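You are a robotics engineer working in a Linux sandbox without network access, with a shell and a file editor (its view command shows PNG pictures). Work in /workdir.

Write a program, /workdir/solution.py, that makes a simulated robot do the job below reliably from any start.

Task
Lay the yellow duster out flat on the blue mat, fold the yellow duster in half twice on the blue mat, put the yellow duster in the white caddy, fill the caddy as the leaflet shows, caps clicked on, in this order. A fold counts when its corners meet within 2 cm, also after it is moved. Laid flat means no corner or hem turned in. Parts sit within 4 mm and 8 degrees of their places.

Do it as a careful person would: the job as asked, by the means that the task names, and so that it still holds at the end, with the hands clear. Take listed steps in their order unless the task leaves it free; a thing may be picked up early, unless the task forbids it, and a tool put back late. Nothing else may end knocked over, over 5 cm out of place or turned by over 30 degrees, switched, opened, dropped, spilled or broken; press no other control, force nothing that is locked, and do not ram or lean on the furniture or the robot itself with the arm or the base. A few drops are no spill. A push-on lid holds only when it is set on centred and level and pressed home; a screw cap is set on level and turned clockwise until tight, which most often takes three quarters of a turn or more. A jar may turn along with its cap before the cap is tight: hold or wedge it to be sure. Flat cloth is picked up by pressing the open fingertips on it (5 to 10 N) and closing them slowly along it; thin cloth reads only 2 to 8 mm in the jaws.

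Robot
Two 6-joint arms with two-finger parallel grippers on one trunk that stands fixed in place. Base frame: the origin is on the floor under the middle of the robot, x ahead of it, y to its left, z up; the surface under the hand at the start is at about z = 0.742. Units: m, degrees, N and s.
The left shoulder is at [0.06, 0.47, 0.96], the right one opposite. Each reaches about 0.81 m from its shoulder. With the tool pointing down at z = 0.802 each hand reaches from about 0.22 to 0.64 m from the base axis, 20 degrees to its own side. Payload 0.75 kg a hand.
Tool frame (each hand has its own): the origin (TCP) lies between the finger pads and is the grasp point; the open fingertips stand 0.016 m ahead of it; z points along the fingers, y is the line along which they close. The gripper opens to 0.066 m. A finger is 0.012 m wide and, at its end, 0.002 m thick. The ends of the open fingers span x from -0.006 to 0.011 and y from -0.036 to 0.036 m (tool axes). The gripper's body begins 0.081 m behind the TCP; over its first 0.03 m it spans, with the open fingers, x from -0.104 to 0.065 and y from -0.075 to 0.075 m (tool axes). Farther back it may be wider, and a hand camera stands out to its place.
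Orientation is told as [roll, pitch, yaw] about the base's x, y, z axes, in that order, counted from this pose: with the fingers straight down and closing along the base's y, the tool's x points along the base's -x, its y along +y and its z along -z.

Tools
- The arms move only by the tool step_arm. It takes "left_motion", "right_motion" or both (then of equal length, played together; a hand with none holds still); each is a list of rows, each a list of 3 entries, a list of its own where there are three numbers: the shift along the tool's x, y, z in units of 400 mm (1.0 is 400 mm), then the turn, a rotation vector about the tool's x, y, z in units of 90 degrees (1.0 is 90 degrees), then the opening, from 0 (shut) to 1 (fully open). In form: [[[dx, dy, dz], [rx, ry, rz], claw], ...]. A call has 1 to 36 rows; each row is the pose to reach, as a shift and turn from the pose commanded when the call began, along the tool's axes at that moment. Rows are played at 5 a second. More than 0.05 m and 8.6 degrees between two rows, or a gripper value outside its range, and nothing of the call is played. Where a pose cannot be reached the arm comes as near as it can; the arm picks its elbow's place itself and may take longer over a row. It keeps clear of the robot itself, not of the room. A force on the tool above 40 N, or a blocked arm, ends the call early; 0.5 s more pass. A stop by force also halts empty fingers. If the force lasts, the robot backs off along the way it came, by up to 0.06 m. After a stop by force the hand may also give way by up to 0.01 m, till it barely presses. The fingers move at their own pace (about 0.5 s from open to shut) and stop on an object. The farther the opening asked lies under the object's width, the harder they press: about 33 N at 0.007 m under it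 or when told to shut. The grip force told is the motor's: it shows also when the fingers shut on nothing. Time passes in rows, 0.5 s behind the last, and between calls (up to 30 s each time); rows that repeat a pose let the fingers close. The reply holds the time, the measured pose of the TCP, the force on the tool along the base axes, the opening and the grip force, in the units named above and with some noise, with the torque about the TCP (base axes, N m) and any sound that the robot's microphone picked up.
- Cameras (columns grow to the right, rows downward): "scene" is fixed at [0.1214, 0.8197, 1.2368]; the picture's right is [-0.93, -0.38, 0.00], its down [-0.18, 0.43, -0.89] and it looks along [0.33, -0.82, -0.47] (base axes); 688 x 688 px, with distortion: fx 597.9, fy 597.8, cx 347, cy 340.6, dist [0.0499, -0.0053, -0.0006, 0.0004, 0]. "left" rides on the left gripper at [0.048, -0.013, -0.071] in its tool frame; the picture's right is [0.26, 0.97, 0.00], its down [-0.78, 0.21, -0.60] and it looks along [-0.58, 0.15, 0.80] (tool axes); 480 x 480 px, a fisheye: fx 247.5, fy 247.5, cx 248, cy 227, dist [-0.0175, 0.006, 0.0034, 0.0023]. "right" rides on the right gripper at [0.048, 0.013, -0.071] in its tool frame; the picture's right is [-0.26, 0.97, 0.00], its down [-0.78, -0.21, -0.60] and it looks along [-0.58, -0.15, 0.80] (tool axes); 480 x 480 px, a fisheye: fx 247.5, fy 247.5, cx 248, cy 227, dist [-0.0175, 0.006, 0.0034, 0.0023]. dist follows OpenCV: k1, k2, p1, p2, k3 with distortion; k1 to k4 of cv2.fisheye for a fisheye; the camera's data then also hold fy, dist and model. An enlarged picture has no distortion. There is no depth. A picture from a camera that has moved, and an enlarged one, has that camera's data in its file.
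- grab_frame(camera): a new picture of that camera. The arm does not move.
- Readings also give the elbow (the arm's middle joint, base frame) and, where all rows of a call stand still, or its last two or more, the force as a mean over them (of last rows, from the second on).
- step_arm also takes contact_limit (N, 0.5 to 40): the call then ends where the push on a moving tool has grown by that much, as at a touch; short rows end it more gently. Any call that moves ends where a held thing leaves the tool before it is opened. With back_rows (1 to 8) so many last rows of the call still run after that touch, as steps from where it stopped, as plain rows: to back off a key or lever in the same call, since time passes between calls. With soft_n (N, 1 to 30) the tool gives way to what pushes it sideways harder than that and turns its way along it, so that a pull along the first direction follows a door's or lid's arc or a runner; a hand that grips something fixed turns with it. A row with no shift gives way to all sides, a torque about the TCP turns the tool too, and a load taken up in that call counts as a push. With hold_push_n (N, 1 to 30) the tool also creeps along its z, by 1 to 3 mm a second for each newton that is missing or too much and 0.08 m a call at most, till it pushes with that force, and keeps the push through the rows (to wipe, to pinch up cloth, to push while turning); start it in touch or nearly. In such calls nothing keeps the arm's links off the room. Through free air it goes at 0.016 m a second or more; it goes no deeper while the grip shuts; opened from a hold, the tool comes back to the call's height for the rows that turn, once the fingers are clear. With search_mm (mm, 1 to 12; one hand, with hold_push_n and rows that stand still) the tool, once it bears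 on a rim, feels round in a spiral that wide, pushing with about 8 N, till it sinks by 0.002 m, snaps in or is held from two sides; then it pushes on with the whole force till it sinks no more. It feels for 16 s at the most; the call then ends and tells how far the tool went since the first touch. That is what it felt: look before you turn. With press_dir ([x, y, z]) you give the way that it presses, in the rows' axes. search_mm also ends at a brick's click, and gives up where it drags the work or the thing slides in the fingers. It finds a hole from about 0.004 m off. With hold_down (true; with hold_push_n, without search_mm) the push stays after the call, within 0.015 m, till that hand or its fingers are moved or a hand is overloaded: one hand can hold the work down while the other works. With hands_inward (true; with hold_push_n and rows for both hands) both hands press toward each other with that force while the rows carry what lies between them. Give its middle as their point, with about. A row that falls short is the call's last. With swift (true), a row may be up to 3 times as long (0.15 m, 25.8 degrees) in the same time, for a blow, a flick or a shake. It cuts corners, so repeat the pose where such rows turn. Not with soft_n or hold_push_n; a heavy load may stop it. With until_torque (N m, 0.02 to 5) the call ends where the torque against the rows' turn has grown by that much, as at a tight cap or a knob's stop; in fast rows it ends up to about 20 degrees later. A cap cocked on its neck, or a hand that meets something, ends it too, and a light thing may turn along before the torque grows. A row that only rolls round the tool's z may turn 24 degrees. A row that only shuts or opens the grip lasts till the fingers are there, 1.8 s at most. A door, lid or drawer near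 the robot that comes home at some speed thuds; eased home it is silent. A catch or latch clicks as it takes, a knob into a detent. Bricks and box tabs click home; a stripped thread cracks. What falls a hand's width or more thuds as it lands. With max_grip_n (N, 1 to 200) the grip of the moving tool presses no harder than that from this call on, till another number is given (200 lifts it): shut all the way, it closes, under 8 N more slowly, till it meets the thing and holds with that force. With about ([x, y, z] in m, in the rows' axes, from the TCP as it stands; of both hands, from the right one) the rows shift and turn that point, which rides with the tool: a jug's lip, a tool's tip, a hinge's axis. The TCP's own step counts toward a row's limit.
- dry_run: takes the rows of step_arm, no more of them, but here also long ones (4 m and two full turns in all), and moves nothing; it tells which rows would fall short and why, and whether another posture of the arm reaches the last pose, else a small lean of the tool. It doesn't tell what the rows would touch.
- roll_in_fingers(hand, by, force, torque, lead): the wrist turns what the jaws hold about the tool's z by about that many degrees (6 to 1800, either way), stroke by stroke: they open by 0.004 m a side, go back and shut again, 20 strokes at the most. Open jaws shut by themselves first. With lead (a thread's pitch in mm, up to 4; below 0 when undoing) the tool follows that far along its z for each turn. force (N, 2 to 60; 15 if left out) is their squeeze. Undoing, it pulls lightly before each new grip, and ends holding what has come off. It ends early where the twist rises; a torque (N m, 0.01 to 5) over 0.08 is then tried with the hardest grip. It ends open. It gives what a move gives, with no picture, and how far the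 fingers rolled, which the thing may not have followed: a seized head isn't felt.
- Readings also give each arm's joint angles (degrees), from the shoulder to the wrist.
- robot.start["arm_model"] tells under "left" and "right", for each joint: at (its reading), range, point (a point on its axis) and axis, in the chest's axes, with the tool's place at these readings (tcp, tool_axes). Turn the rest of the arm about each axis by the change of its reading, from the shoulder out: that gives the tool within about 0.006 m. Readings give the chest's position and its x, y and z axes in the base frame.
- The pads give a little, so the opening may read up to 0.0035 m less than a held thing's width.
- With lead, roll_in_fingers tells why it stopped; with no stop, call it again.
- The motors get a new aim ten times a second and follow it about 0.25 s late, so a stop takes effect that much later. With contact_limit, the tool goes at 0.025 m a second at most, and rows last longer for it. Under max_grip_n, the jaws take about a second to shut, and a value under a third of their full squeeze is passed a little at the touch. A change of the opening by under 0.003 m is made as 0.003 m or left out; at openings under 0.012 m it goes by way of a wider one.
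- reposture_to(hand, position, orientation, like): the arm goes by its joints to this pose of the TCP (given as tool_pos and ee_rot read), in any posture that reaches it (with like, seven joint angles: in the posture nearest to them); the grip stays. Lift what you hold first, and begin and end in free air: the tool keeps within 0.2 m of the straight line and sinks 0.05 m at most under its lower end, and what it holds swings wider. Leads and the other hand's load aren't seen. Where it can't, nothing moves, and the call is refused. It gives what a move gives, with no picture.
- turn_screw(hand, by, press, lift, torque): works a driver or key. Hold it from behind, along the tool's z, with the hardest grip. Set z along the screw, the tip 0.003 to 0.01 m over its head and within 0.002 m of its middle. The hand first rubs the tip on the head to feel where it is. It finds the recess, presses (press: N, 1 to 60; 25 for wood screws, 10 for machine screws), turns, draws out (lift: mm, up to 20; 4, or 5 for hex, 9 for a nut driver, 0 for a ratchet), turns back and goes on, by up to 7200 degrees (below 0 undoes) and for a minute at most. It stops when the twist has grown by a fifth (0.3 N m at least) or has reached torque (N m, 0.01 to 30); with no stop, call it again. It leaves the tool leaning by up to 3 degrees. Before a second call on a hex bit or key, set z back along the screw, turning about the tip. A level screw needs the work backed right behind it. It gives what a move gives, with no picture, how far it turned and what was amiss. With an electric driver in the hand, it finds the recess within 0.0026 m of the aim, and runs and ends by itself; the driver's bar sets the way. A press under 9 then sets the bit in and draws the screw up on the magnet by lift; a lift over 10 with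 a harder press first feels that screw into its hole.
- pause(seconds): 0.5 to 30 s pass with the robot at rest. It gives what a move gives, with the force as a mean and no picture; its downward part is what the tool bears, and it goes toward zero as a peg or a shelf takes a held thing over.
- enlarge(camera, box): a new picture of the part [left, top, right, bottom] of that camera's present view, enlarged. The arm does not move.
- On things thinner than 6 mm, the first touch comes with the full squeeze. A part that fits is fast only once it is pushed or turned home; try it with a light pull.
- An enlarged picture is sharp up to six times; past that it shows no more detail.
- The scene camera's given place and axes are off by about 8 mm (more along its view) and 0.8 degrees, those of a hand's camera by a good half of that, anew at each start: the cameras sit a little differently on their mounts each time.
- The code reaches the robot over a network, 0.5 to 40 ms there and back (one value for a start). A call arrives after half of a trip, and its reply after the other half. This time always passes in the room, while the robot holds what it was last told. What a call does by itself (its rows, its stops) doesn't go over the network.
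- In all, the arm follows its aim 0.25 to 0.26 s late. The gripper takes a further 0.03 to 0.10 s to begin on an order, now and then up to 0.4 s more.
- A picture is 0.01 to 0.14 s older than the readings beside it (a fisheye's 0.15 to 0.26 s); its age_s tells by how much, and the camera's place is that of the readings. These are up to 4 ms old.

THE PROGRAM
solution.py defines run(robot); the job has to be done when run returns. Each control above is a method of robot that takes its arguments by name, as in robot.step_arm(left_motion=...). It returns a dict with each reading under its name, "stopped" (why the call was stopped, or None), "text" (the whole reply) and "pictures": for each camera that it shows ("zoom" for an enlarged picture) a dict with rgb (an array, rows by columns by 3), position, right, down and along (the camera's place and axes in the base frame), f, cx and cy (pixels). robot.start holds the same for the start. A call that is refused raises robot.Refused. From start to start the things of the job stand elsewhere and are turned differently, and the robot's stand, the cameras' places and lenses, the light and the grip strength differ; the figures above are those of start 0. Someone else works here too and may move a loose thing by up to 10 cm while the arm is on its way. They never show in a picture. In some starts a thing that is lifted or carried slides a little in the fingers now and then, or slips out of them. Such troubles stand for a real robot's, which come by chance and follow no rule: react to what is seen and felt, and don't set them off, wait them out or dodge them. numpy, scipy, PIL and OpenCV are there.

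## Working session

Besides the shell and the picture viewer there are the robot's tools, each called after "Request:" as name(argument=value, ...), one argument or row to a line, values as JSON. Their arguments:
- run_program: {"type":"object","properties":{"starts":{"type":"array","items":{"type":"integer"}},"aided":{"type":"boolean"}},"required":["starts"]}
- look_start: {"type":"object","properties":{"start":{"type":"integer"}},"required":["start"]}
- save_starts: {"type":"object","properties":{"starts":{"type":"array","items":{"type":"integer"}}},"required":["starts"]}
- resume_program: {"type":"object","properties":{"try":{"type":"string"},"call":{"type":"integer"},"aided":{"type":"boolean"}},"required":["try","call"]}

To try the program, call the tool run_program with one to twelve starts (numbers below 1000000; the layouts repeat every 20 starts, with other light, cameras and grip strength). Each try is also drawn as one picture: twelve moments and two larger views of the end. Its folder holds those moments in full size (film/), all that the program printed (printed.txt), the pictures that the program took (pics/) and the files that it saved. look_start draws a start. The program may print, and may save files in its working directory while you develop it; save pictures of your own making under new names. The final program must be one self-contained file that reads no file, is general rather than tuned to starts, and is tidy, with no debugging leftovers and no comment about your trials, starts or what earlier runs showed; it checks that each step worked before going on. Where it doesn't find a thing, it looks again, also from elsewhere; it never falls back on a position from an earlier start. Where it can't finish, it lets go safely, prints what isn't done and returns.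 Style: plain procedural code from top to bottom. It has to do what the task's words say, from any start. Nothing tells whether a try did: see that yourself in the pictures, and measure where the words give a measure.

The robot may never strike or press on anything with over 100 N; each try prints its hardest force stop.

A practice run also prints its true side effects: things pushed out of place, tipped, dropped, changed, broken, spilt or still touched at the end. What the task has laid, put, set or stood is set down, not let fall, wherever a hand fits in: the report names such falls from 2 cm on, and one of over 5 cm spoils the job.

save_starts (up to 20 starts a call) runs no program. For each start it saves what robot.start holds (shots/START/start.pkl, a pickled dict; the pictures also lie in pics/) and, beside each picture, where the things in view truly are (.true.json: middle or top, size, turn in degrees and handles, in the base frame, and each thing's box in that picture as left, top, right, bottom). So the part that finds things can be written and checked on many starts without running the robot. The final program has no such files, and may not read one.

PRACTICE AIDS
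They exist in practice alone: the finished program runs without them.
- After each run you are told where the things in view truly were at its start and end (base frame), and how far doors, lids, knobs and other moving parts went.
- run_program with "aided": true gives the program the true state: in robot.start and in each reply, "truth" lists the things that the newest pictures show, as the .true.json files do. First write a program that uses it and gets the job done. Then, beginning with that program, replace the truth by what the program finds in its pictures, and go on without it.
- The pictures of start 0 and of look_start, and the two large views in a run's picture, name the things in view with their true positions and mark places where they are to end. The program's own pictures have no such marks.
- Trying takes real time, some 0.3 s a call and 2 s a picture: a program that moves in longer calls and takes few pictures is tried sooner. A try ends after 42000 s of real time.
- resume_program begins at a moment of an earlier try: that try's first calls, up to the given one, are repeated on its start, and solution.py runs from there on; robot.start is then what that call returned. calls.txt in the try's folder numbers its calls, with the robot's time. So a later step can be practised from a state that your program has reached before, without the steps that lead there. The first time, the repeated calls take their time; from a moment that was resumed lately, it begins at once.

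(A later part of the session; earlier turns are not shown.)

```bash
cd /workdir; ls dev; ls runs | awk -F_ '{print $1}' | uniq -c | tr '\n' ' '
```

```text
__pycache__
an1.py
an10.py
an11.py
an12.py
an13.py
an14.py
an15.py
an16.py
an17.py
an2.py
an20.py
an3.py
an4.py
an5.py
an6.py
an7.py
an8.py
an9.py
c1.py
c2.py
cal1.pkl
cam0.py
d.sh
devtools.py
e10.py
e11.py
e12.py
e2.py
e3.py
e4.py
e5.py
e6.py
e7.py
e8.py
e9.py
ed.py
kin0.py
lib0.py
m1.py
m10.py
m2.py
m3.py
m4.py
m5.py
m6.py
m7.py
m8.py
m9.py
mock.py
old_classical.txt
old_pushback.txt
old_shovel.txt
old_tent.txt
old_twist.txt
p1.py
p2.py
p3.py
p4.py
p5.py
p6.py
p7.py
p8.py
pm.py
servo.npy
sol.py
src_026
src_028
src_032
src_034
src_035
src_035b
src_036a
t1.py
t2.py
t3.py
t4.py
t5.py
t6.py
t7.py
t8.py
t9.py
      1 002       4 003       3 004       4 005       6 006       1 007       1 008      12 009      12 010       1 011       1 012       1 013       1 014       1 015       1 016       1 017       1 018       1 019       1 020       1 021       1 022       1 023       1 024       1 025       1 026       6 027       4 028       3 029       4 030       4 031       4 032      12 033       8 034      12 035       1 036 
```

```bash
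cd /workdir && cat src/b_kin.py src/f_clear.py dev/devtools.py
```

```text
# ---------------------------------------------------------------- geometry and kinematics

DOWN = np.diag([-1.0, 1.0, -1.0])
FLANGE = np.array([[0.0, 0.0, 1.0], [0.0, 1.0, 0.0], [-1.0, 0.0, 0.0]])
SOFTNESS = np.radians([0, 0.15, 0.165, 0, 0.5, 0])      # how far the joints that bear weight give to a newton metre
ARM_SPAN = 0.592                         # farthest shoulder-to-wrist distance that is used


def rotvec(v):
    return cv2.Rodrigues(np.asarray(v, float))[0]


def rotlog(R):
    return Rotation.from_matrix(R).as_rotvec()


def turn_z(deg):
    return rotvec([0, 0, np.radians(deg)])


def unit(v):
    v = np.asarray(v, float)
    return v / (np.linalg.norm(v, axis=-1, keepdims=True) + 1e-12)


def norm(v):
    return np.linalg.norm(v, axis=-1)


def wrap(deg, period=360):
    return (deg + period / 2) % period - period / 2


def angle_of(v):
    return np.degrees(np.arctan2(v[1], v[0]))


def direction(deg):
    return np.array([np.cos(np.radians(deg)), np.sin(np.radians(deg))])


def at_height(xy, z):
    return np.array([xy[0], xy[1], z])


def facing(heading, tilt=0.0, twist=0.0):
    """Tool axes with the fingers leaning by tilt toward heading; without twist they close level, across it."""
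    return turn_z(heading) @ rotvec([0, -np.radians(tilt), 0]) @ turn_z(twist) @ DOWN


def bearing(hand, p):
    return angle_of(np.asarray(p)[:2] - S["shoulder"][hand][:2])


def forward(hand, q):
    """TCP, tool axes and the joints' axes and points for six joint angles (radians)."""
    s = -SIDE[hand]
    shoulder = S["shoulder"][hand]
    R1 = rotvec([0, 0, s * q[0]])
    R2 = R1 @ rotvec([0, q[1], 0])
    R3 = R2 @ rotvec([0, q[2] - np.pi / 2, 0])
    R5 = R3 @ rotvec([s * q[3], 0, 0]) @ rotvec([0, q[4], 0])
    elbow = shoulder + R2 @ [0.06, 0, 0.3]
    wrist = elbow + 0.3 * R3[:, 0]
    R = R5 @ rotvec([s * q[5], 0, 0]) @ FLANGE
    return wrist + 0.2 * R[:, 2], R, (R1[:, 1], R5[:, 1], elbow, wrist)


def inverse(hand, p, R, near=None):
    """Joint angles (radians) for a tool pose, in the wrist posture nearest to near."""
    s = -SIDE[hand]
    w = p - 0.2 * R[:, 2] - S["shoulder"][hand]
    yaw, out, d = np.arctan2(w[1], w[0]), np.hypot(w[0], w[1]), norm(w)
    upper, lower, crank = np.hypot(0.06, 0.3), 0.3, np.arctan2(0.06, 0.3)
    at_shoulder = np.arccos(np.clip((upper ** 2 + d ** 2 - lower ** 2) / (2 * upper * d), -1, 1))
    at_elbow = np.arccos(np.clip((upper ** 2 + lower ** 2 - d ** 2) / (2 * upper * lower), -1, 1))
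    q2, q3 = np.arctan2(out, w[2]) - at_shoulder - crank, np.pi - at_elbow + crank
    M = (rotvec([0, 0, yaw]) @ rotvec([0, q2 + q3 - np.pi / 2, 0])).T @ R @ FLANGE.T
    roll, pitch = np.arctan2(M[1, 0], -M[2, 0]), np.arccos(np.clip(M[0, 0], -1, 1))
    twist = np.arctan2(M[0, 1], M[0, 2])
    both = wrap(np.array([[s * yaw, q2, q3, s * roll, pitch, s * twist],
                          [s * yaw, q2, q3, s * roll + np.pi, -pitch, s * twist + np.pi]]), 2 * np.pi)
    return both[np.argmin(np.abs(both[:, 3] - (0 if near is None else near[3])))]


def reachable(hand, p, R, margin=0.0):
    d = norm(p - 0.2 * R[:, 2] - S["shoulder"][hand])
    q = np.degrees(inverse(hand, p, R))
    return (0.16 < d < ARM_SPAN - margin and q[1] - np.degrees(S["offset"][hand][1]) < 69 - 200 * margin
            and 8 < q[4] < 120 and abs(q[5]) < 165 and abs(q[3]) < 80)


def least_tilt(hand, points, heading, most=45, margin=0.012, least=0):
    """The smallest lean toward heading with which the hand reaches all the points, or None."""
    for tilt in np.arange(least, most + 0.1, 2.5):
        if all(reachable(hand, p, facing(heading, tilt), margin) for p in points):
            return tilt
    return None


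def pressed(hand, goal, force):
    """The pose to aim at so that the soft arm bears straight down on goal with a force."""
    q = inverse(hand, *goal[:2])
    p, _, (hinge, wrist_hinge, elbow, wrist) = forward(hand, q)
    for joint, axis, point in ((1, hinge, S["shoulder"][hand]), (2, hinge, elbow), (4, wrist_hinge, wrist)):
        q[joint] -= force * SOFTNESS[joint] * np.cross(axis, p - point)[2]
    return (*forward(hand, q)[:2], goal[2])


def sag(hand, q):
    """How far gravity pulls each joint off its command (radians)."""
    p, R, (hinge, wrist_hinge, elbow, wrist) = forward(hand, q)
    shoulder = S["shoulder"][hand]
    loads = [(7.8, (shoulder + elbow) / 2), (6.9, (elbow + wrist) / 2), (8.8, wrist + 0.07 * R[:, 2] - 0.01 * R[:, 0])]

    def torque(axis, point, first):
        return sum(w * (axis[1] * (c - point)[0] - axis[0] * (c - point)[1]) for w, c in loads[first:])

    return SOFTNESS * [0, torque(hinge, shoulder, 0), torque(hinge, elbow, 1), 0, torque(wrist_hinge, wrist, 2), 0]


def hand_balls(p, R, opening):
    """Balls (x, y, z, radius) that fill out a hand."""
    half = opening / 2
    local = np.array([[0.002, half + 0.003, 0.008, 0.009], [0.002, half + 0.009, -0.012, 0.014], [0.0, half + 0.016, -0.036, 0.021],
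                      [0.0, half + 0.018, -0.064, 0.024], [0.0, 0.05, -0.10, 0.032]])
    local = np.vstack([local, local * [1, -1, 1, 1],
                       [[0.05, 0, -0.082, 0.026], [0, 0, -0.105, 0.04], [0, 0, -0.15, 0.04], [0, 0, -0.2, 0.04],
                        [-0.05, 0, -0.135, 0.025], [-0.088, 0, -0.122, 0.036]]])
    return np.c_[p + local[:, :3] @ R.T, local[:, 3]]


def finger_points(p, R, opening):
    """Points along the edges of the slim ends of the two fingers."""
    tip = np.array([[0.008, 0, 0.016], [0.008, 0.003, 0.016], [-0.004, 0, 0.016], [-0.004, 0.003, 0.016]])
    knee = np.array([[0.012, 0, -0.014], [0.012, 0.023, -0.014], [-0.015, 0, -0.014], [-0.015, 0.012, -0.014]])
    finger = np.linspace(tip, knee, 6).reshape(-1, 3) + [0, opening / 2, 0]
    return p + np.vstack([finger, finger * [1, -1, 1]]) @ R.T


def fine_balls(p, R, opening):
    """Like hand_balls, with the ends of the fingers traced closely."""
    points, balls = finger_points(p, R, opening), hand_balls(p, R, opening)
    return np.vstack([np.c_[points, np.zeros(len(points))], balls[balls[:, 3] > 0.02]])


def arm_balls(hand, p, R, opening):
    elbow, wrist = forward(hand, inverse(hand, p, R))[2][2:]
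    return np.vstack([hand_balls(p, R, opening), np.c_[np.linspace(elbow, wrist, 7), np.full(7, 0.04)]])


def gap(balls, others):
    """The least distance between two sets of balls."""
    if not len(others):
        return 1.0
    return (norm(balls[:, None, :3] - others[None, :, :3]) - balls[:, None, 3] - others[None, :, 3]).min()


def arms_gap(left, right):
    return gap(arm_balls("left", *left), arm_balls("right", *right))




# ---------------------------------------------------------------- keeping clear

# The parts are round. Their shapes as (height, radius), and their colours with the heights between which these show (mm).
SHAPES = {"bottle": [(0, 15.7), (20, 15.7), (60, 15.7), (74, 15.7), (75, 15), (75, 10), (88, 10), (92, 7), (92, 6), (101, 6)],
          "tube": [(0, 12.7), (22, 12.7), (58, 12.7), (71, 12.7), (72, 12), (72, 9.6), (78.5, 9.6), (82, 8.3)],
          "brush": [(0, 8.6), (25, 8.6), (45, 8.6), (45, 7.5), (56, 7.5), (76, 10.7), (86, 7)],
          "blower": [(0, 20.7), (25, 20.7), (25, 15), (38, 20.8), (48, 21.9), (56, 21.3), (70, 17), (78, 11), (83, 4.5), (115, 1.7)],
          "bottle cap": [(0, 13.3), (29.4, 13.3), (30, 12.7)],
          "tube cap": [(0, 13.3), (14.6, 13.3), (15.2, 12.7)]}
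COLOURS = {"bottle": ("teal", (0, 20), (60, 75)), "tube": ("orange", (0, 22), (58, 82)), "brush": ("red", (0, 45)),
           "blower": ("red", (25, 83)), "bottle cap": ("teal", (0, 30)), "tube cap": ("orange", (0, 16))}
PARTS = {name: (max(r for _, r in shape) / 1000, shape[-1][0] / 1000) for name, shape in SHAPES.items()}      # radius and height


def part_balls(name, place):
    radius, height = PARTS[name]
    return np.array([[*(place[0] + z * place[1]), radius + 0.002] for z in np.arange(height - 0.6 * radius, 0, -radius)])


def fixed_balls():
    """Balls along the edge of the robot's own platform, and over the face of the leaflet behind the mat."""
    x, y = S["mat"][0] + MAT_HALF[0], S["mat"][1]
    return np.array([[0.13, across, 0.80, 0.045] for across in np.arange(-0.6, 0.61, 0.04)]
                    + [[x + 0.045 + 0.55 * z, y + across, TABLE_Z + z, 0.025] for across in np.arange(-0.16, 0.161, 0.04) for z in np.arange(0, 0.2, 0.035)])


def obstacles():
    """Balls that fill out what is fixed, the parts and the caddy's walls."""
    balls = [fixed_balls()] + [part_balls(name, place) for name, place in S["parts"].items()]
    if "caddy" in S:
        rim = caddy_point([[-0.102, 0.102], [0.165, 0.102], [0.165, -0.102], [-0.102, -0.102], [-0.102, 0.102]])
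        balls.append([[p[0], p[1], 0.759, 0.012] for a, b in zip(rim, rim[1:]) for p in np.linspace(a, b, 16)])
    return np.vstack(balls)


def caddy_point(local):
    """From the caddy's own plan, whose origin is the middle of the tray, to the base frame."""
    return S["caddy"][:2] + np.asarray(local, float) @ turn_z(S["caddy"][2])[:2, :2].T


def room_gap(goal):
    return gap(hand_balls(*goal), obstacles())


def way_gap(ways):
    """The least gap between the two arms as they follow equally long lists of waypoints from where they are."""
    ways = {hand: [S["aim"][hand]] + ways.get(hand, []) for hand in HANDS}
    legs = max(len(way) for way in ways.values()) - 1
    ways = {hand: way + [way[-1]] * (legs + 1 - len(way)) for hand, way in ways.items()}
    return min(arms_gap(*[blend(ways[hand][i], ways[hand][i + 1], t) for hand in HANDS])
               for i in range(legs) for t in (0.2, 0.4, 0.6, 0.8, 1.0))


def raised(goal, by):
    return goal[0] + by * UP, goal[1], goal[2]


def pulled_in(hand, p, R, margin=0.01):
    """The nearest point to p, toward the shoulder, that the hand reaches with these axes."""
    for _ in range(60):
        if norm(p - 0.2 * R[:, 2] - S["shoulder"][hand]) < ARM_SPAN - margin:
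            break
        p = p - 0.005 * at_height(direction(bearing(hand, p)), 0)
    return p


def glide(hand, start, end):
    """Waypoints from one pose to another along which the joints move evenly, so that the wrist never straightens and flips."""
    a, b = inverse(hand, *start[:2]), inverse(hand, *end[:2])
    points = []
    for t in (0.25, 0.5, 0.75):
        straight = blend(start, end, t)
        p, R = forward(hand, a + t * (b - a))[:2]
        points.append(straight if reachable(hand, *straight[:2]) else (at_height(p, max(p[2], straight[0][2])), R, straight[2]))
    return points + [end]


def travel(goals, hold=0):
    """Take hands to a pose, or a list of them, by way of a height that clears the table's things, and clear of each other."""
    def way(hand, back):
        rest = goals[hand] if isinstance(goals[hand], list) else [goals[hand]]
        points = []
        for p, R, opening in (S["aim"][hand], rest[0]):
            p = at_height(p, max(p[2], 0.895)) - back * at_height(direction(bearing(hand, p)), 0)
            while inverse(hand, p, R)[4] < np.radians(10) and p[2] < 1.1:
                p = p + 0.01 * UP
            points.append((pulled_in(hand, p, R, 0), R, opening))
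        return points[:1] + glide(hand, *points) + rest

    for attempt in range(2):
        for hand in S["adrift"] & set(goals):
            move({hand: way(hand, 0)[0]})
            find_track(hand)
        for back in (0.0, 0.06, 0.12, 0.18):
            ways = {hand: way(hand, back) for hand in goals}
            if way_gap(ways) > 0.012:
                break
        if not move(ways, hold=hold):
            return

# ================= development only =================
import os, pickle, time, json, traceback
np.set_printoptions(precision=4, suppress=True, linewidth=170)
DEV = dict(log=[], t0=time.time(), n=0)
def dbg(*a):
    with open('dbg.txt', 'a') as f:
        print('[%d %.0fs]' % (DEV['n'], S['reply']['t'] if 'reply' in S else 0), *a, file=f)
def start_no():
    return int(os.getcwd().split('start')[-1].split('_')[0])
class Spy:
    def __init__(s, robot): s.r = robot; s.start = robot.start; s.Refused = robot.Refused
    def __getattr__(s, name):
        def call(**kw):
            r = getattr(s.r, name)(**kw)
            DEV['n'] += 1
            if r.get('truth'): DEV['truth'] = {**DEV.get('truth', {}), **{t['name'] + ('2' if t['name'] == 'white caddy' and 'centre' in t else ''): t for t in r['truth']}}
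            e = {k: v for k, v in r.items() if k not in ('pictures',)}
            e.update(n=DEV['n'], wall=time.time() - DEV['t0'], call=name, kw=kw, aim=dict(S.get('aim', {})), command=dict(S.get('command', {})))
            DEV['log'].append(e)
            if r.get('stopped'): dbg('STOP', r['stopped'])
            for k in r:
                if 'sound' in k or 'heard' in k: dbg('SOUND', k, r[k])
            return r
        return call
def truth(name): return DEV['truth'][name]
_look = look
def look(camera, around=None):
    v = _look(camera, around)
    v['n'] = DEV['n']
    DEV['log'][-1]['view'] = {k: x for k, x in v.items() if k != 'rgb'}
    DEV['log'][-1]['view']['_live'] = v if 'mat' not in S else None
    return v
def state(): return {k: v for k, v in S.items() if k not in ('robot', 'tables')}
def checkpoint(name):
    pickle.dump((DEV['n'], state()), open('ck_%s.pkl' % name, 'wb')); dbg('CHECKPOINT', name, DEV['n'])
def restore(robot, path):
    n, st = pickle.load(open(path, 'rb')); S.clear(); S.update(st); S['robot'] = robot; DEV['n'] = n; S.setdefault('adrift', set()); S['tables'] = {}
def dev_run(robot, body):
    spy = Spy(robot)
    DEV['truth'] = {t['name'] + ('2' if t['name'] == 'white caddy' and 'centre' in t else ''): t for t in robot.start.get('truth') or []}
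    try: body(spy)
    except Exception:
        dbg(traceback.format_exc()); print(traceback.format_exc().strip().split("\n")[-1])
    finally:
        for e in DEV['log']:
            if 'view' in e:
                live = e['view'].pop('_live')
                if live is not None: e['view'].update(p=live['p'], R=live['R'])
        dbg('wall', round(time.time() - DEV['t0']))
        pickle.dump((DEV['log'], state()), open('log.pkl', 'wb'))
def to_mine(p):
    t = truth('blue mat')['top']; p = np.array(p, float)
    return (p - [t[0], t[1], 0]) @ turn_z(S['mat'][2]).T + [S['mat'][0], S['mat'][1], 0]
def true_corners(): return to_mine(truth('yellow duster')['own_corners'])
def tcloth(tag=''):
    if 'yellow duster' in DEV.get('truth', {}): dbg('T', tag, *tgaps(), ((true_corners() - [0, 0, MAT_Z]) * 1000).round().astype(int).tolist())
def load_run(name):
    import glob
    d = glob.glob('/workdir/runs/' + name)[0]
    log, st = pickle.load(open(d + '/log.pkl', 'rb')); S.clear(); S.update(st); S.setdefault('adrift', set()); S['tables'] = {}
    files = [f for f in sorted(glob.glob(d + '/pics/*.png'), key=lambda f: int(os.path.basename(f).split('_')[0])) if not os.path.basename(f).startswith('000')]
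    es = [e for e in log if 'view' in e]
    files = files[len(files) - len(es):] if len(files) > len(es) else files
    for e, f in zip(es, files): e['view']['file'] = f; e['view']['truth'] = e.get('truth')
    return log, [e['view'] for e in es]
def img(v):
    if 'rgb' not in v: v['rgb'] = cv2.imread(v['file'])[..., ::-1].copy()
    return v
def grid(ims, cols, out='/workdir/v/a.png'):
    h = max(i.shape[0] for i in ims); w = max(i.shape[1] for i in ims)
    ims = [np.pad(i, ((0, h - i.shape[0]), (0, w - i.shape[1]), (0, 0))) for i in ims]
    while len(ims) % cols: ims.append(ims[0] * 0)
    cv2.imwrite(out, np.vstack([np.hstack(ims[i:i + cols]) for i in range(0, len(ims), cols)])[..., ::-1])
def true_parts():
    for n, t in [('bottle', 'screen mist bottle'), ('tube', 'swab tube'), ('brush', 'lens brush'), ('blower', 'air blower'), ('bottle cap', 'bottle cap'), ('tube cap', 'tube cap')]:
        if t in DEV['truth']: S['parts'][n] = (at_height(to_mine(truth(t)['centre']), 0.74), UP)
    m = truth('blue mat')['top']; S['caddy'] = np.r_[to_mine([m[0] - .047, m[1] - .335, 0])[:2], S['mat'][2]]
def plan_image(cloth, marks=(), half=0.25, n=330, centre=None):
    c = cloth['centre'] if centre is None else centre
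    xs = c[0] + np.linspace(half, -half, n); ys = c[1] + np.linspace(half, -half, n)
    P = np.stack([*np.meshgrid(xs, ys, indexing='ij'), np.full((n, n), MAT_Z)], -1)
    ims = [sample(v['rgb'], project(v, P)) for v in cloth['views'][:2]]
    im = np.ascontiguousarray(np.where((ims[0].max(2) < 0.6 * ims[-1].max(2))[..., None], ims[-1], ims[0]))
    px = lambda p: (int(round((c[1] + half - p[1]) / (2 * half) * (n - 1))), int(round((c[0] + half - p[0]) / (2 * half) * (n - 1))))
    for p in cloth['outline'][::3]: cv2.circle(im, px(p), 0, (255, 0, 0), -1)
    for i, t in enumerate(cloth['tips']): cv2.putText(im, str(i), px(t['at'] - 0.015 * t['inward'] + [-.005, .005]), 0, 0.4, (255, 255, 255), 1)
    for p in cloth.get('true', []): cv2.circle(im, px(p), 4, (255, 0, 255) if p[2] > 0.752 else (0, 0, 0), 1)
    for p in marks: cv2.drawMarker(im, px(p), (0, 255, 0), cv2.MARKER_CROSS, 9, 2)
    return im
def tgaps():
    if 'yellow duster' not in DEV.get('truth', {}): return ''
    C = true_corners(); return truth('yellow duster')['lies_open'], np.round([norm(C[i] - C[j]) * 1000 for i, j in ((0, 1), (1, 2), (2, 3), (3, 0), (0, 2), (1, 3))]).astype(int).tolist()
def snap(cloth, marks=(), tag=''):
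    marks = [g[0] + g[1] @ TIP for g in marks.values()] if isinstance(marks, dict) else marks or ()
    if 'yellow duster' in DEV.get('truth', {}) and DEV['log'][-1].get('truth') is not None:
        cloth['true'] = true_corners(); cloth['open'] = truth('yellow duster')['lies_open']
    im = plan_image(cloth, marks)
    cv2.putText(im, '%d n%d %s open %s' % (start_no(), DEV['n'], tag, cloth.get('open')), (3, 12), 0, 0.42, (255, 255, 255), 1)
    cv2.imwrite('snap_%04d.png' % DEV['n'], im[..., ::-1])
    pickle.dump({**{k: x for k, x in cloth.items() if k not in ('views', 'cells')}, 'tag': tag, 'marks': marks,
                 'views': [v['n'] for v in cloth['views']]}, open('cloth_%04d.pkl' % DEV['n'], 'wb'))

TN = {'bottle': 'screen mist bottle', 'tube': 'swab tube', 'brush': 'lens brush', 'blower': 'air blower', 'bottle cap': 'bottle cap', 'tube cap': 'tube cap'}
def off_truth(name, place):
    t = DEV.get('truth', {}).get(TN[name])
    if not t or 'blue mat' not in DEV['truth']: return ''
    return 'err %s tilt %.1f/%s' % (((middle_of(name, place) - to_mine(t['centre'])) * 1000).round(1).tolist(), np.degrees(np.arccos(min(1, place[1][2]))), t.get('tilt'))
def load_truth(log):
    DEV['truth'] = {}
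    for l in log:
        for t in l.get('truth') or []: DEV['truth'].setdefault(t['name'] + ('2' if t['name'] == 'white caddy' and 'centre' in t else ''), t)
def true_off(name):
    T = DEV.get('truth', {}); t = T.get(TN[name])
    if not t: return ''
    if name in CAP_ON:
        b = CAP_ON[name][0]; ref = np.array(T[TN[b]]['centre']) + [0, 0, CAP_ON[name][1] - PARTS[b][1] / 2 + PARTS[name][1] / 2]
    else:
        if 'white caddy' not in T: return ''
        ref = np.array(T['white caddy']['top']) + [WELL_ROW, WELLS[name][0], PARTS[name][1] / 2]
    return ((np.array(t['centre']) - ref) * 1000).round(1).tolist(), t.get('tilt')
def peek(hand, tag, half=0.04, scene=True):
    dbg('P', tag, 'w', width(hand), 'f', S['reply'][hand + '_grip_force'], 'F', S['reply'][hand + '_force'], 'miss', (miss(hand) * 1000).round(1).tolist()); tcloth(tag)
    if V.get('peek'):
        p, R = pose(hand); tip = p + R @ TIP
        box = np.array([tip + half * np.array([a, b, c]) for a in (-1, 1) for b in (-1, 1) for c in (-0.5, 0.5)])
        cam = hand if half < 0.06 else 'scene'
        im = cv2.resize(look(cam, box)['rgb'], (400, 400), interpolation=cv2.INTER_AREA)
        cv2.putText(im, '%d %s' % (DEV['n'], tag), (3, 16), 0, 0.55, (255, 255, 255), 1); cv2.imwrite('peek_%04d.png' % DEV['n'], im[..., ::-1])
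```

```bash
cd /workdir && cat src/d_camera.py src/g_clothsee.py src/i_unfold.py
```

```text
# ---------------------------------------------------------------- cameras


def camera_axes(picture):
    u, _, v = np.linalg.svd(np.array([picture["right"], picture["down"], picture["along"]]).T)
    return u @ v


def place_view(view):
    """Give a view the true place and axes of its camera."""
    name = view["camera"]
    if name == "scene":
        view["p"] = view["position"] + S["scene_fix"][:3]
        view["R"] = rotvec(S["scene_fix"][3:]) @ camera_axes(view)
    else:
        view["tool"] = forward(name, view["q"] + S["offset"][name])[:2]
        p, R = mount_pose(name, S["mount"][name])
        view["p"], view["R"] = view["tool"][0] + view["tool"][1] @ p, view["tool"][1] @ R
    return view


def mount_pose(hand, fix):
    p, R = S["mount_read"][hand]
    return p + fix[:3], rotvec(fix[3:]) @ R


def look(camera, around=None):
    """A new picture with its camera's true pose; with points given, the part that shows them, enlarged."""
    side = size = S["lens"][camera]["rgb"].shape[0]
    if around is not None:
        pixels = np.clip(project(place_view(dict(S["lens"][camera], camera=camera, q=S["joints"].get(camera))), around), 0, size)
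        side = np.clip(np.ptp(pixels, axis=0).max(), size / 6, size)
    if side < 0.75 * size:
        corner = np.clip((pixels.min(0) + pixels.max(0) - side) / 2, 0, size - side)
        picture = S["robot"].enlarge(camera=camera, box=[int(b) for b in np.r_[corner, corner + side]])["pictures"]["zoom"]
    else:
        picture = S["robot"].grab_frame(camera=camera)["pictures"][camera]
    view = dict(picture, camera=camera, hands=[(*pose(hand), width(hand)) for hand in HANDS])
    if camera != "scene":
        p, R = S["mount_read"][camera]
        tool_axes = camera_axes(view) @ R.T
        view["q"] = inverse(camera, view["position"] - tool_axes @ p, tool_axes, S["joints"][camera])
    return place_view(view)


def camera_rays(view, pixels):
    """Unit rays in the camera's own axes."""
    d = (np.asarray(pixels, float).reshape(-1, 2) - [view["cx"], view["cy"]]) / [view["f"], view.get("fy", view["f"])]
    if view.get("model") == "fisheye":
        k, r = view["dist"], np.maximum(norm(d), 1e-9)
        t = r
        for _ in range(8):
            t = r / (1 + t ** 2 * (k[0] + t ** 2 * (k[1] + t ** 2 * (k[2] + t ** 2 * k[3]))))
        return np.c_[d * (np.sin(t) / r)[:, None], np.cos(t)]
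    if "dist" in view and len(d):
        d = cv2.undistortPoints(d[:, None], np.eye(3), np.asarray(view["dist"], float))[:, 0]
    return unit(np.c_[d, np.ones(len(d))])


def camera_pixels(view, X):
    """Pixels of points given in the camera's own axes."""
    if view.get("model") == "fisheye":
        k, r = view["dist"], np.maximum(np.hypot(X[..., 0], X[..., 1]), 1e-9)
        t = np.minimum(np.arctan2(r, X[..., 2]), 1.5)
        s = t * (1 + t ** 2 * (k[0] + t ** 2 * (k[1] + t ** 2 * (k[2] + t ** 2 * k[3])))) / r
        x, y = X[..., 0] * s, X[..., 1] * s
    else:
        depth = np.maximum(X[..., 2], 1e-3)
        x, y = np.clip(X[..., 0] / depth, -2, 2), np.clip(X[..., 1] / depth, -2, 2)
        if "dist" in view:
            k, r2 = view["dist"], x * x + y * y
            s = 1 + r2 * (k[0] + r2 * (k[1] + r2 * k[4]))
            x, y = x * s + 2 * k[2] * x * y + k[3] * (r2 + 2 * x * x), y * s + k[2] * (r2 + 2 * y * y) + 2 * k[3] * x * y
    return np.stack([x * view["f"] + view["cx"], y * view.get("fy", view["f"]) + view["cy"]], -1)


def project(view, points):
    return camera_pixels(view, (np.asarray(points, float) - view["p"]) @ view["R"])


def rays(view, pixels):
    return camera_rays(view, pixels) @ view["R"].T


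def on_plane(view, pixels, z):
    d = rays(view, pixels)
    return view["p"] + d * ((z - view["p"][2]) / np.minimum(d[:, 2], -1e-3))[:, None]


def sample(image, pixels, outside=0):
    """Values of an image at an (n, m, 2) array of pixels."""
    pixels = pixels.astype(np.float32)
    return cv2.remap(image, pixels[..., 0], pixels[..., 1], cv2.INTER_LINEAR, borderValue=(outside,) * 3)


def hsv(view):
    """Hue in degrees, saturation from 0 to 1 and value, with the table white-balanced to grey 160."""
    if "hsv" not in view:
        rgb = cv2.GaussianBlur(view["rgb"].astype(np.float32), (0, 0), 0.8) * np.float32(S["gain"].get(view["camera"], 1))
        view["hsv"] = cv2.split(cv2.cvtColor(rgb, cv2.COLOR_RGB2HSV))
    return view["hsv"]


def finger_mask(view):
    """Where a picture shows fingers."""
    mask = np.zeros(view["rgb"].shape[:2], np.uint8)
    for tool in view["hands"]:
        for finger in np.split(finger_points(*tool), 2):
            if (((finger - view["p"]) @ view["R"])[:, 2] > 0.01).all():
                cv2.fillConvexPoly(mask, cv2.convexHull(np.clip(project(view, finger), -2000, 2000).astype(np.int32)), 1)
    return mask > 0


def disc(radius):
    return cv2.getStructuringElement(cv2.MORPH_ELLIPSE, (2 * radius + 1, 2 * radius + 1))


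def tidy(mask, radius=1):
    return cv2.morphologyEx(mask.astype(np.uint8), cv2.MORPH_OPEN, disc(radius)) > 0


def grow(mask, radius):
    return cv2.dilate(mask.astype(np.uint8), disc(radius)) > 0


def mat_mask(view):
    h, s, v = hsv(view)
    return tidy((h > 196) & (h < 244) & (s > 0.27) & (v > 45))


def balance_white(views):
    """Take each camera's colour cast from the grey table round the mat."""
    greys = {}
    for view in views:
        mat, (h, s, v) = mat_mask(view), hsv(view)
        if mat.sum() > 1000:
            ring = grow(mat, 8) & ~grow(mat, 3) & (s < 0.25) & (v > np.median(v[mat]))
            greys.setdefault(view["camera"], []).append(view["rgb"][ring])
    for camera, pixels in greys.items():
        if len(np.vstack(pixels)) > 200:
            S["gain"][camera] = 160 / np.median(np.vstack(pixels), axis=0)
    for view in views:
        del view["hsv"]


# ---------------------------------------------------------------- seeing the duster

SIDE_LENGTH = 0.313
CELL = 0.0015
PLAN = np.stack([*np.meshgrid(np.arange(0.15, 0.87, CELL), np.arange(-0.6, 0.68, CELL), indexing="ij")], -1)


def cloth_mask(view):
    h, s, v = hsv(view)
    sure = tidy((h > 40) & (h < 62) & (s > 0.5) & (v > 25), 2)
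    return tidy((h > 38) & (h < 90) & (s > 0.25) & grow(sure, 8))


def bare_mask(view):
    """Where the mat, the table or the caddy is seen."""
    h, s, v = hsv(view)
    return ((h > 150) & (h < 250) & (s > 0.15) & (v > 50) & ((h > 196) | (s < 0.4))) | ((s < 0.3) & (v > 100))


def footprint(views, heights):
    """The cells of the plan over which, at one of the heights, some camera sees the duster and none sees past it."""
    masks = [(cloth_mask(view), bare_mask(view)) for view in views]
    found = np.zeros(PLAN.shape[:2], bool)
    for z in heights:
        points = np.dstack([PLAN, np.full(PLAN.shape[:2], MAT_Z + z)])
        seen, past = np.zeros_like(found), np.zeros_like(found)
        for view, (cloth, bare) in zip(views, masks):
            pixels = project(view, points)
            seen |= sample(cloth.astype(np.float32), pixels) > 0.5
            past |= sample((bare & ~cloth).astype(np.float32), pixels) > 0.5
        found |= seen & ~past
    labels, count = ndimage.label(tidy(found, 2))
    sizes = np.bincount(labels.ravel())[1:]
    return ndimage.binary_fill_holes(labels == 1 + sizes.argmax()) if count and sizes.max() * CELL ** 2 > 0.004 else None


def outline_of(cells, spacing=0.002):
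    """Evenly spaced points round a footprint, anticlockwise."""
    contour = max(cv2.findContours(cells.astype(np.uint8), cv2.RETR_EXTERNAL, cv2.CHAIN_APPROX_NONE)[0], key=len)[:, 0]
    points = ndimage.gaussian_filter1d(PLAN[contour[:, 1], contour[:, 0]], 1.0, axis=0, mode="wrap")
    if cv2.contourArea(points.astype(np.float32), True) < 0:
        points = points[::-1]
    points = np.vstack([points, points[:1]])
    along = np.r_[0, np.cumsum(norm(np.diff(points, axis=0)))]
    marks = np.arange(0, along[-1], spacing)
    return np.c_[np.interp(marks, along, points[:, 0]), np.interp(marks, along, points[:, 1])]


def cross(a, b):
    return a[..., 0] * b[..., 1] - a[..., 1] * b[..., 0]


def inner_angles(outline, span):
    ahead, behind = np.roll(outline, -span, 0) - outline, np.roll(outline, span, 0) - outline
    return np.degrees(np.arctan2(cross(ahead, behind), (ahead * behind).sum(1))) % 360


def outline_tips(outline):
    """The outline's convex vertices: place, inward direction, angle and index."""
    angles = inner_angles(outline, 10)
    found = []
    for i in np.flatnonzero((angles < 150) & (angles == ndimage.minimum_filter1d(angles, 21, mode="wrap"))):
        ahead = np.roll(outline, -i, 0)
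        behind = np.roll(ahead[::-1], 1, 0)
        a, b = unit(ahead[13] - ahead[3]), unit(behind[13] - behind[3])
        found.append(dict(at=outline[i], inward=unit(unit(ahead[18] - ahead[0]) + unit(behind[18] - behind[0])), index=i,
                          angle=np.degrees(np.arctan2(cross(a, b), a @ b))))
    return found


def bulge(outline, a, b):
    """How far the outline strays from the straight line between two of its points, the shorter way round."""
    i, j = sorted(norm(outline - point).argmin() for point in (a, b))
    between = outline[i:j + 1] if j - i < len(outline) / 2 else np.vstack([outline[j:], outline[:i + 1]])
    return np.abs(cross(between - a, unit(b - a))).max()


def survey_pose(hand, centre, height=1.13):
    heading = bearing(hand, centre)
    out = min(0.46, norm(centre[:2] - S["shoulder"][hand][:2]) - 0.13)
    return at_height(S["shoulder"][hand][:2] + out * direction(heading), height), facing(heading, 8), JAW


def box_round(centre, half, top=MAT_Z):
    return np.array([[centre[0] + a * half, centre[1] + b * half, z] for a in (-1, 0, 1) for b in (-1, 0, 1) for z in (MAT_Z, top)])


def quad_of(outline):
    """The four corners of a roughly rectangular outline, anticlockwise, and those of the least rectangle round it."""
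    box = cv2.boxPoints(cv2.minAreaRect((outline * 1000).astype(np.float32))).astype(float) / 1000
    box = box if cross(box[1] - box[0], box[2] - box[1]) > 0 else box[::-1]
    outward = unit(box - np.roll(box, 1, 0)) + unit(box - np.roll(box, -1, 0))
    return np.array([sharpened(outline, i) for i in (outline @ outward.T).argmax(0)]), box


def sharpened(outline, index):
    """Where the two sides of a rounded vertex meet."""
    ahead = np.roll(outline, -index, 0)
    behind = np.roll(ahead[::-1], 1, 0)
    (p, a), (q, b) = [(side[5:12].mean(0), unit(side[14:22].mean(0) - side[5:12].mean(0))) for side in (ahead, behind)]
    shift = p + a * cross(q - p, b) / (cross(a, b) + 1e-9) - outline[index]
    return outline[index] + shift * min(1, 0.008 / norm(shift))


def describe_cloth(views, heights=(0.002, 0.012, 0.024)):
    cells = footprint(views, heights)
    if cells is None:
        return None
    outline = outline_of(cells)
    corners, box = quad_of(outline)
    return dict(views=views, outline=outline, tips=outline_tips(outline), centre=PLAN[cells].mean(0),
                share=cells.sum() * (CELL / SIDE_LENGTH) ** 2, corners=corners, box=box)


def survey(centre, half=0.25):
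    """Look down on the duster from two places: with both hands, or with one where it lies to a side."""
    if abs(centre[1]) < 0.21:
        travel({hand: survey_pose(hand, centre) for hand in HANDS}, hold=1)
        return describe_cloth([look(hand, box_round(centre, half)) for hand in HANDS])
    hand, views = "left" if centre[1] > 0 else "right", []
    for shift in ([0.06, 0.05], [0.0, -0.12]):
        R = facing(bearing(hand, centre), 8)
        p = pulled_in(hand, at_height(centre + np.multiply(shift, [1, SIDE[hand]]), 1.02), R)
        travel({hand: (p, R, JAW), OTHER[hand]: rest_pose(OTHER[hand])}, hold=1)
        views.append(look(hand, box_round(centre, 0.7 * half)))
    return describe_cloth(views)


def find_cloth(near, half=0.25):
    """Look for the duster about a place, and then all over the table."""
    for spot in [near] + list(S["mat"][:2] + np.array([[0, 0], [-0.1, 0.34], [-0.05, -0.34], [0.15, 0.3]])):
        cloth = survey(spot, half)
        if cloth is not None and np.abs(cloth["outline"] - spot).max() > 0.96 * half:
            cloth = survey(cloth["centre"], 0.28)
        if cloth is not None:
            return cloth
        half = 0.3
    raise GiveUp("the duster was not found")


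def on_mat(points, margin=0.0):
    return (np.abs((points - S["mat"][:2]) @ turn_z(S["mat"][2])[:2, :2]) < MAT_HALF - margin).all()


def ground_at(xy):
    """The height of what a thing lies or stands on there."""
    if "caddy" in S and np.abs((xy[:2] - S["caddy"][:2]) @ turn_z(S["caddy"][2])[:2, :2]).max() < TRAY_HALF:
        return FLOOR_Z
    return MAT_Z if on_mat(xy[:2]) else TABLE_Z


# ---------------------------------------------------------------- laying the duster out


def by_nearness(corners):
    """The near and the far corners of a quadrangle, each by the hand on its side."""
    turns = [np.roll(corners, -i, 0) for i in range(4)]
    near_left, near_right, far_right, far_left = max(turns, key=lambda c: unit(c[2] + c[3] - c[0] - c[1])[0])
    return {"left": near_left, "right": near_right}, {"left": far_left, "right": far_right}


def is_corner(cloth, point):
    return any(norm(tip["at"] - point) < 0.011 and 60 < tip["angle"] < 112 for tip in cloth["tips"])


def is_hem(cloth, a, b, shortest):
    return is_corner(cloth, a) and is_corner(cloth, b) and shortest < norm(a - b) < SIDE_LENGTH + 0.02 and bulge(cloth["outline"], a, b) < 0.022


def is_square(cloth, share, shortest):
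    corners = cloth["corners"]
    return cloth["share"] > share and all(is_hem(cloth, a, b, shortest) for a, b in zip(corners, np.roll(corners, 1, 0)))


def fetch(cloth, toward, attempt):
    """Take the duster by one corner, if it can be the farthest toward a direction, and drag it out on the mat."""
    inset, opening = ((0.022, 0.04), (0.032, 0.05), (0.045, 0.04))[attempt % 3]
    tips = sorted(cloth["tips"], key=lambda tip: 0.0006 * max(0, tip["angle"] - 110) - tip["at"] @ toward)
    for tip in tips + [dict(at=cloth["centre"], inward=-toward)]:
        hands = sorted(HANDS, key=lambda hand: SIDE[hand] * (-0.08 - tip["at"][1]))
        for hand in hands if (tip["at"] + inset * tip["inward"])[0] > S["mat"][0] - MAT_HALF[0] + 0.01 else []:
            for _, goal in corner_options(hand, tip["at"], tip["inward"], inset, opening, 0.3)[:1]:
                snap(cloth, {hand: goal}, 'fetch')  #DBG
                return pinch({hand: goal}) and drag_out(hand)
    return False


def promise(cloth, a, b, kite):
    """How well the duster should open when it hangs from two tips. What hung lowest last time lies nearest, and is a true corner."""
    length = norm(a["at"] - b["at"])
    sharp = np.prod([np.interp(tip["angle"], [100, 140], [1, 0.5]) for tip in (a, b)])
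    if kite:
        return np.exp((length - 0.4) / 0.05) * sharp
    lowest = min(a["at"][0], b["at"][0]) - cloth["outline"][:, 0].min()
    return (sharp * np.exp(-((length - 0.295) / 0.07) ** 2) * np.interp(lowest, [0.01, 0.1], [1, 0.6])
            * np.interp(bulge(cloth["outline"], a["at"], b["at"]), [0.01, 0.06], [1, 0.4]))


def best_pair(cloth, kite, attempt):
    """Poses with which to take the duster by the two tips that promise most, or None.

    Where two corners may lie on each other, the pinch is set back so that it takes the upper one alone."""
    pairs = [(promise(cloth, left, right, kite), left, right) for left in cloth["tips"] for right in cloth["tips"]
             if norm(left["at"] - right["at"]) > 0.15 and abs(wrap(angle_of(left["at"] - right["at"]) - 90)) < 100]
    best = None
    for worth, left, right in sorted(pairs, key=lambda pair: -pair[0]):
        if best is not None and worth < best[0]:
            break
        skew, options = wrap(angle_of(left["at"] - right["at"]) - 90), {}
        for hand, tip in zip(HANDS, (left, right)):
            doubled = not kite and cloth["share"] < 0.7 and tip["angle"] > 72
            inset, opening = (((0.038, 0.036), (0.055, 0.04), (0.022, 0.036)) if doubled else ((0.025, 0.044), (0.035, 0.05), (0.02, 0.044)))[attempt % 3]
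            options[hand] = corner_options(hand, tip["at"], tip["inward"], inset, opening, 0.3, skew - SIDE[hand] * 35)
        found = pair_poses(options)
        if found and (best is None or worth * (1 - 0.03 * found[0]) > best[0]):
            best = worth * (1 - 0.03 * found[0]), found[1]


def spread_away(goals):
    """Lift the duster by two points and lay it down away from the robot; aslant if it hangs by its diagonal."""
    centre = work_centre()
    near = np.array([max(0.27, centre[0] - 0.21), centre[1]])
    if not pinch(goals):
        return False
    hang_up(near, 0.33, 90, 0.02)
    if not still_held():
        return False
    span = stretch(0.39)
    if span < 0.325:
        lay_down(near, centre + [0.15, 0], 0.33, 90, span)
    else:
        carry(line_ways([(near + [0.01, 0.04], 0.27, 62, span)]))
        lay_down(near + [0.01, 0.04], np.array([centre[0] + 0.07, S["mat"][1] - 0.005]), 0.27, 62, span)
    let_go(HANDS)
    return True


def near_corner_poses(corners, inset, opening, gives=None):
    near, far = by_nearness(corners)
    inward = {h: unit(unit(far[h] - near[h]) + unit(near[OTHER[h]] - near[h])) for h in HANDS}
    found = pair_poses({h: corner_options(h, near[h] + (gives[h] if gives else 0), inward[h], inset, opening, 3) for h in HANDS})
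    return found and found[1]


def square_at(centre, turn=0.0):
    return centre + SIDE_LENGTH / 2 * np.array([[-1, -1], [1, -1], [1, 1], [-1, 1]]) @ turn_z(turn)[:2, :2].T


def spread_toward(cloth, attempt):
    """Lift the duster by its near corners, lay it down toward the robot and spread the corners out again."""
    inset, opening = V['inset'] + 0.004 * (attempt % 2), V['open'] + 0.006 * (attempt % 2)
    centre, near = work_centre(), by_nearness(cloth["corners"])[0]
    goals = near_corner_poses(cloth["corners"], inset, opening)
    ends = near_corner_poses(square_at(centre), inset, opening, {h: np.array([0, -SIDE[h] * V['give']]) for h in HANDS})
    snap(cloth, goals, 'toward')  #DBG
    if not goals or not ends or not pinch(goals, {h: (V['give'] + 0.002) * unit(near[OTHER[h]] - near[h]) for h in HANDS}):
        return False
    far = np.array([min(centre[0] + 0.21, 0.69), centre[1]])
    span = SIDE_LENGTH - inset * 2 ** 0.5 - 2 * V['give']
    hang_up(far, 0.32, 90, held_span() - span)
    if not still_held():
        return False
    lay_down(far, centre + [inset / 2 ** 0.5 - SIDE_LENGTH / 2 + 0.008, 0], 0.32, 90, span)
    if V['unp']:
        unpinch(ends, {h: np.array([-0.004, SIDE[h] * (V['give'] + 0.005)]) for h in HANDS})
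    else:
        let_go(HANDS)
    return True


def smooth(cloth):
    """Stroke the corners out to where they lie when the duster is flat."""
    corners = cloth["corners"]
    spokes = (corners - corners.mean(0)) @ [1, 1j]
    ideal = square_at(corners.mean(0), np.degrees(np.angle((spokes * 1j ** -np.arange(4)).sum())) + 135)
    for row, ideal_row in zip(by_nearness(corners), by_nearness(ideal)):
        inward = {h: unit(corners.mean(0) - row[h]) for h in HANDS}
        pulls = {h: ideal_row[h] - row[h] for h in HANDS}
        found = pair_poses({h: corner_options(h, row[h], inward[h], 0.028, 0.01, 0) for h in HANDS})
        dbg('smooth', *[(pulls[h] * 1000).round().tolist() for h in HANDS])  #DBG
        if found and max(-pulls[h] @ inward[h] for h in HANDS) > 0.005:
            stroke(found[1], {h: 1.3 * pulls[h] - 0.007 * inward[h] for h in HANDS})


def lay_flat(cloth, toward):
    """Open the duster out, beginning with its corner that lies toward a direction. Returns what is seen of it when it is flat."""
    last, best, idle, finals = None, 0.0, 9, 0
    for step in range(V['steps']):
        near = by_nearness(cloth["corners"])[0]
        best, idle = (cloth["share"], 0) if last and cloth["share"] > best + 0.08 else (best, idle + 1)
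        dbg('STEP', step, last, round(cloth['share'], 3), (norm(cloth['corners'] - np.roll(cloth['corners'], 1, 0)) * 1000).round().tolist(), [is_corner(cloth, c) for c in cloth['corners']], tgaps())  #DBG
        if is_square(cloth, 0.97 - 0.005 * min(finals, 5), 0.299 - 0.001 * min(finals, 5)) and on_mat(cloth["corners"]):
            return cloth
        if idle > 5 or not on_mat(cloth["centre"], 0.06):
            last, best = "kite" if fetch(cloth, toward, step) else None, 0.0
            toward = direction(180 + 40 * (step % 3 - 1)) if last else toward
        elif last != "smoothed" and is_square(cloth, 0.915, 0.28) and on_mat(cloth["corners"]):
            snap(cloth, {}, 'smooth')  #DBG
            smooth(cloth)
            last = "smoothed"
        elif cloth["share"] > 0.72 and is_hem(cloth, near["left"], near["right"], 0.285 if last == "laid" else 0.295) and last != "missed":
            last = "spread" if spread_toward(cloth, finals) else "missed"
            finals += 1
        else:
            goals = best_pair(cloth, last == "kite", idle)
            snap(cloth, goals, 'pair')  #DBG
            last = "laid" if goals and spread_away(goals) else last
        cloth = find_cloth(work_centre() if last else cloth["centre"])
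    raise GiveUp("the duster does not lie flat")
```

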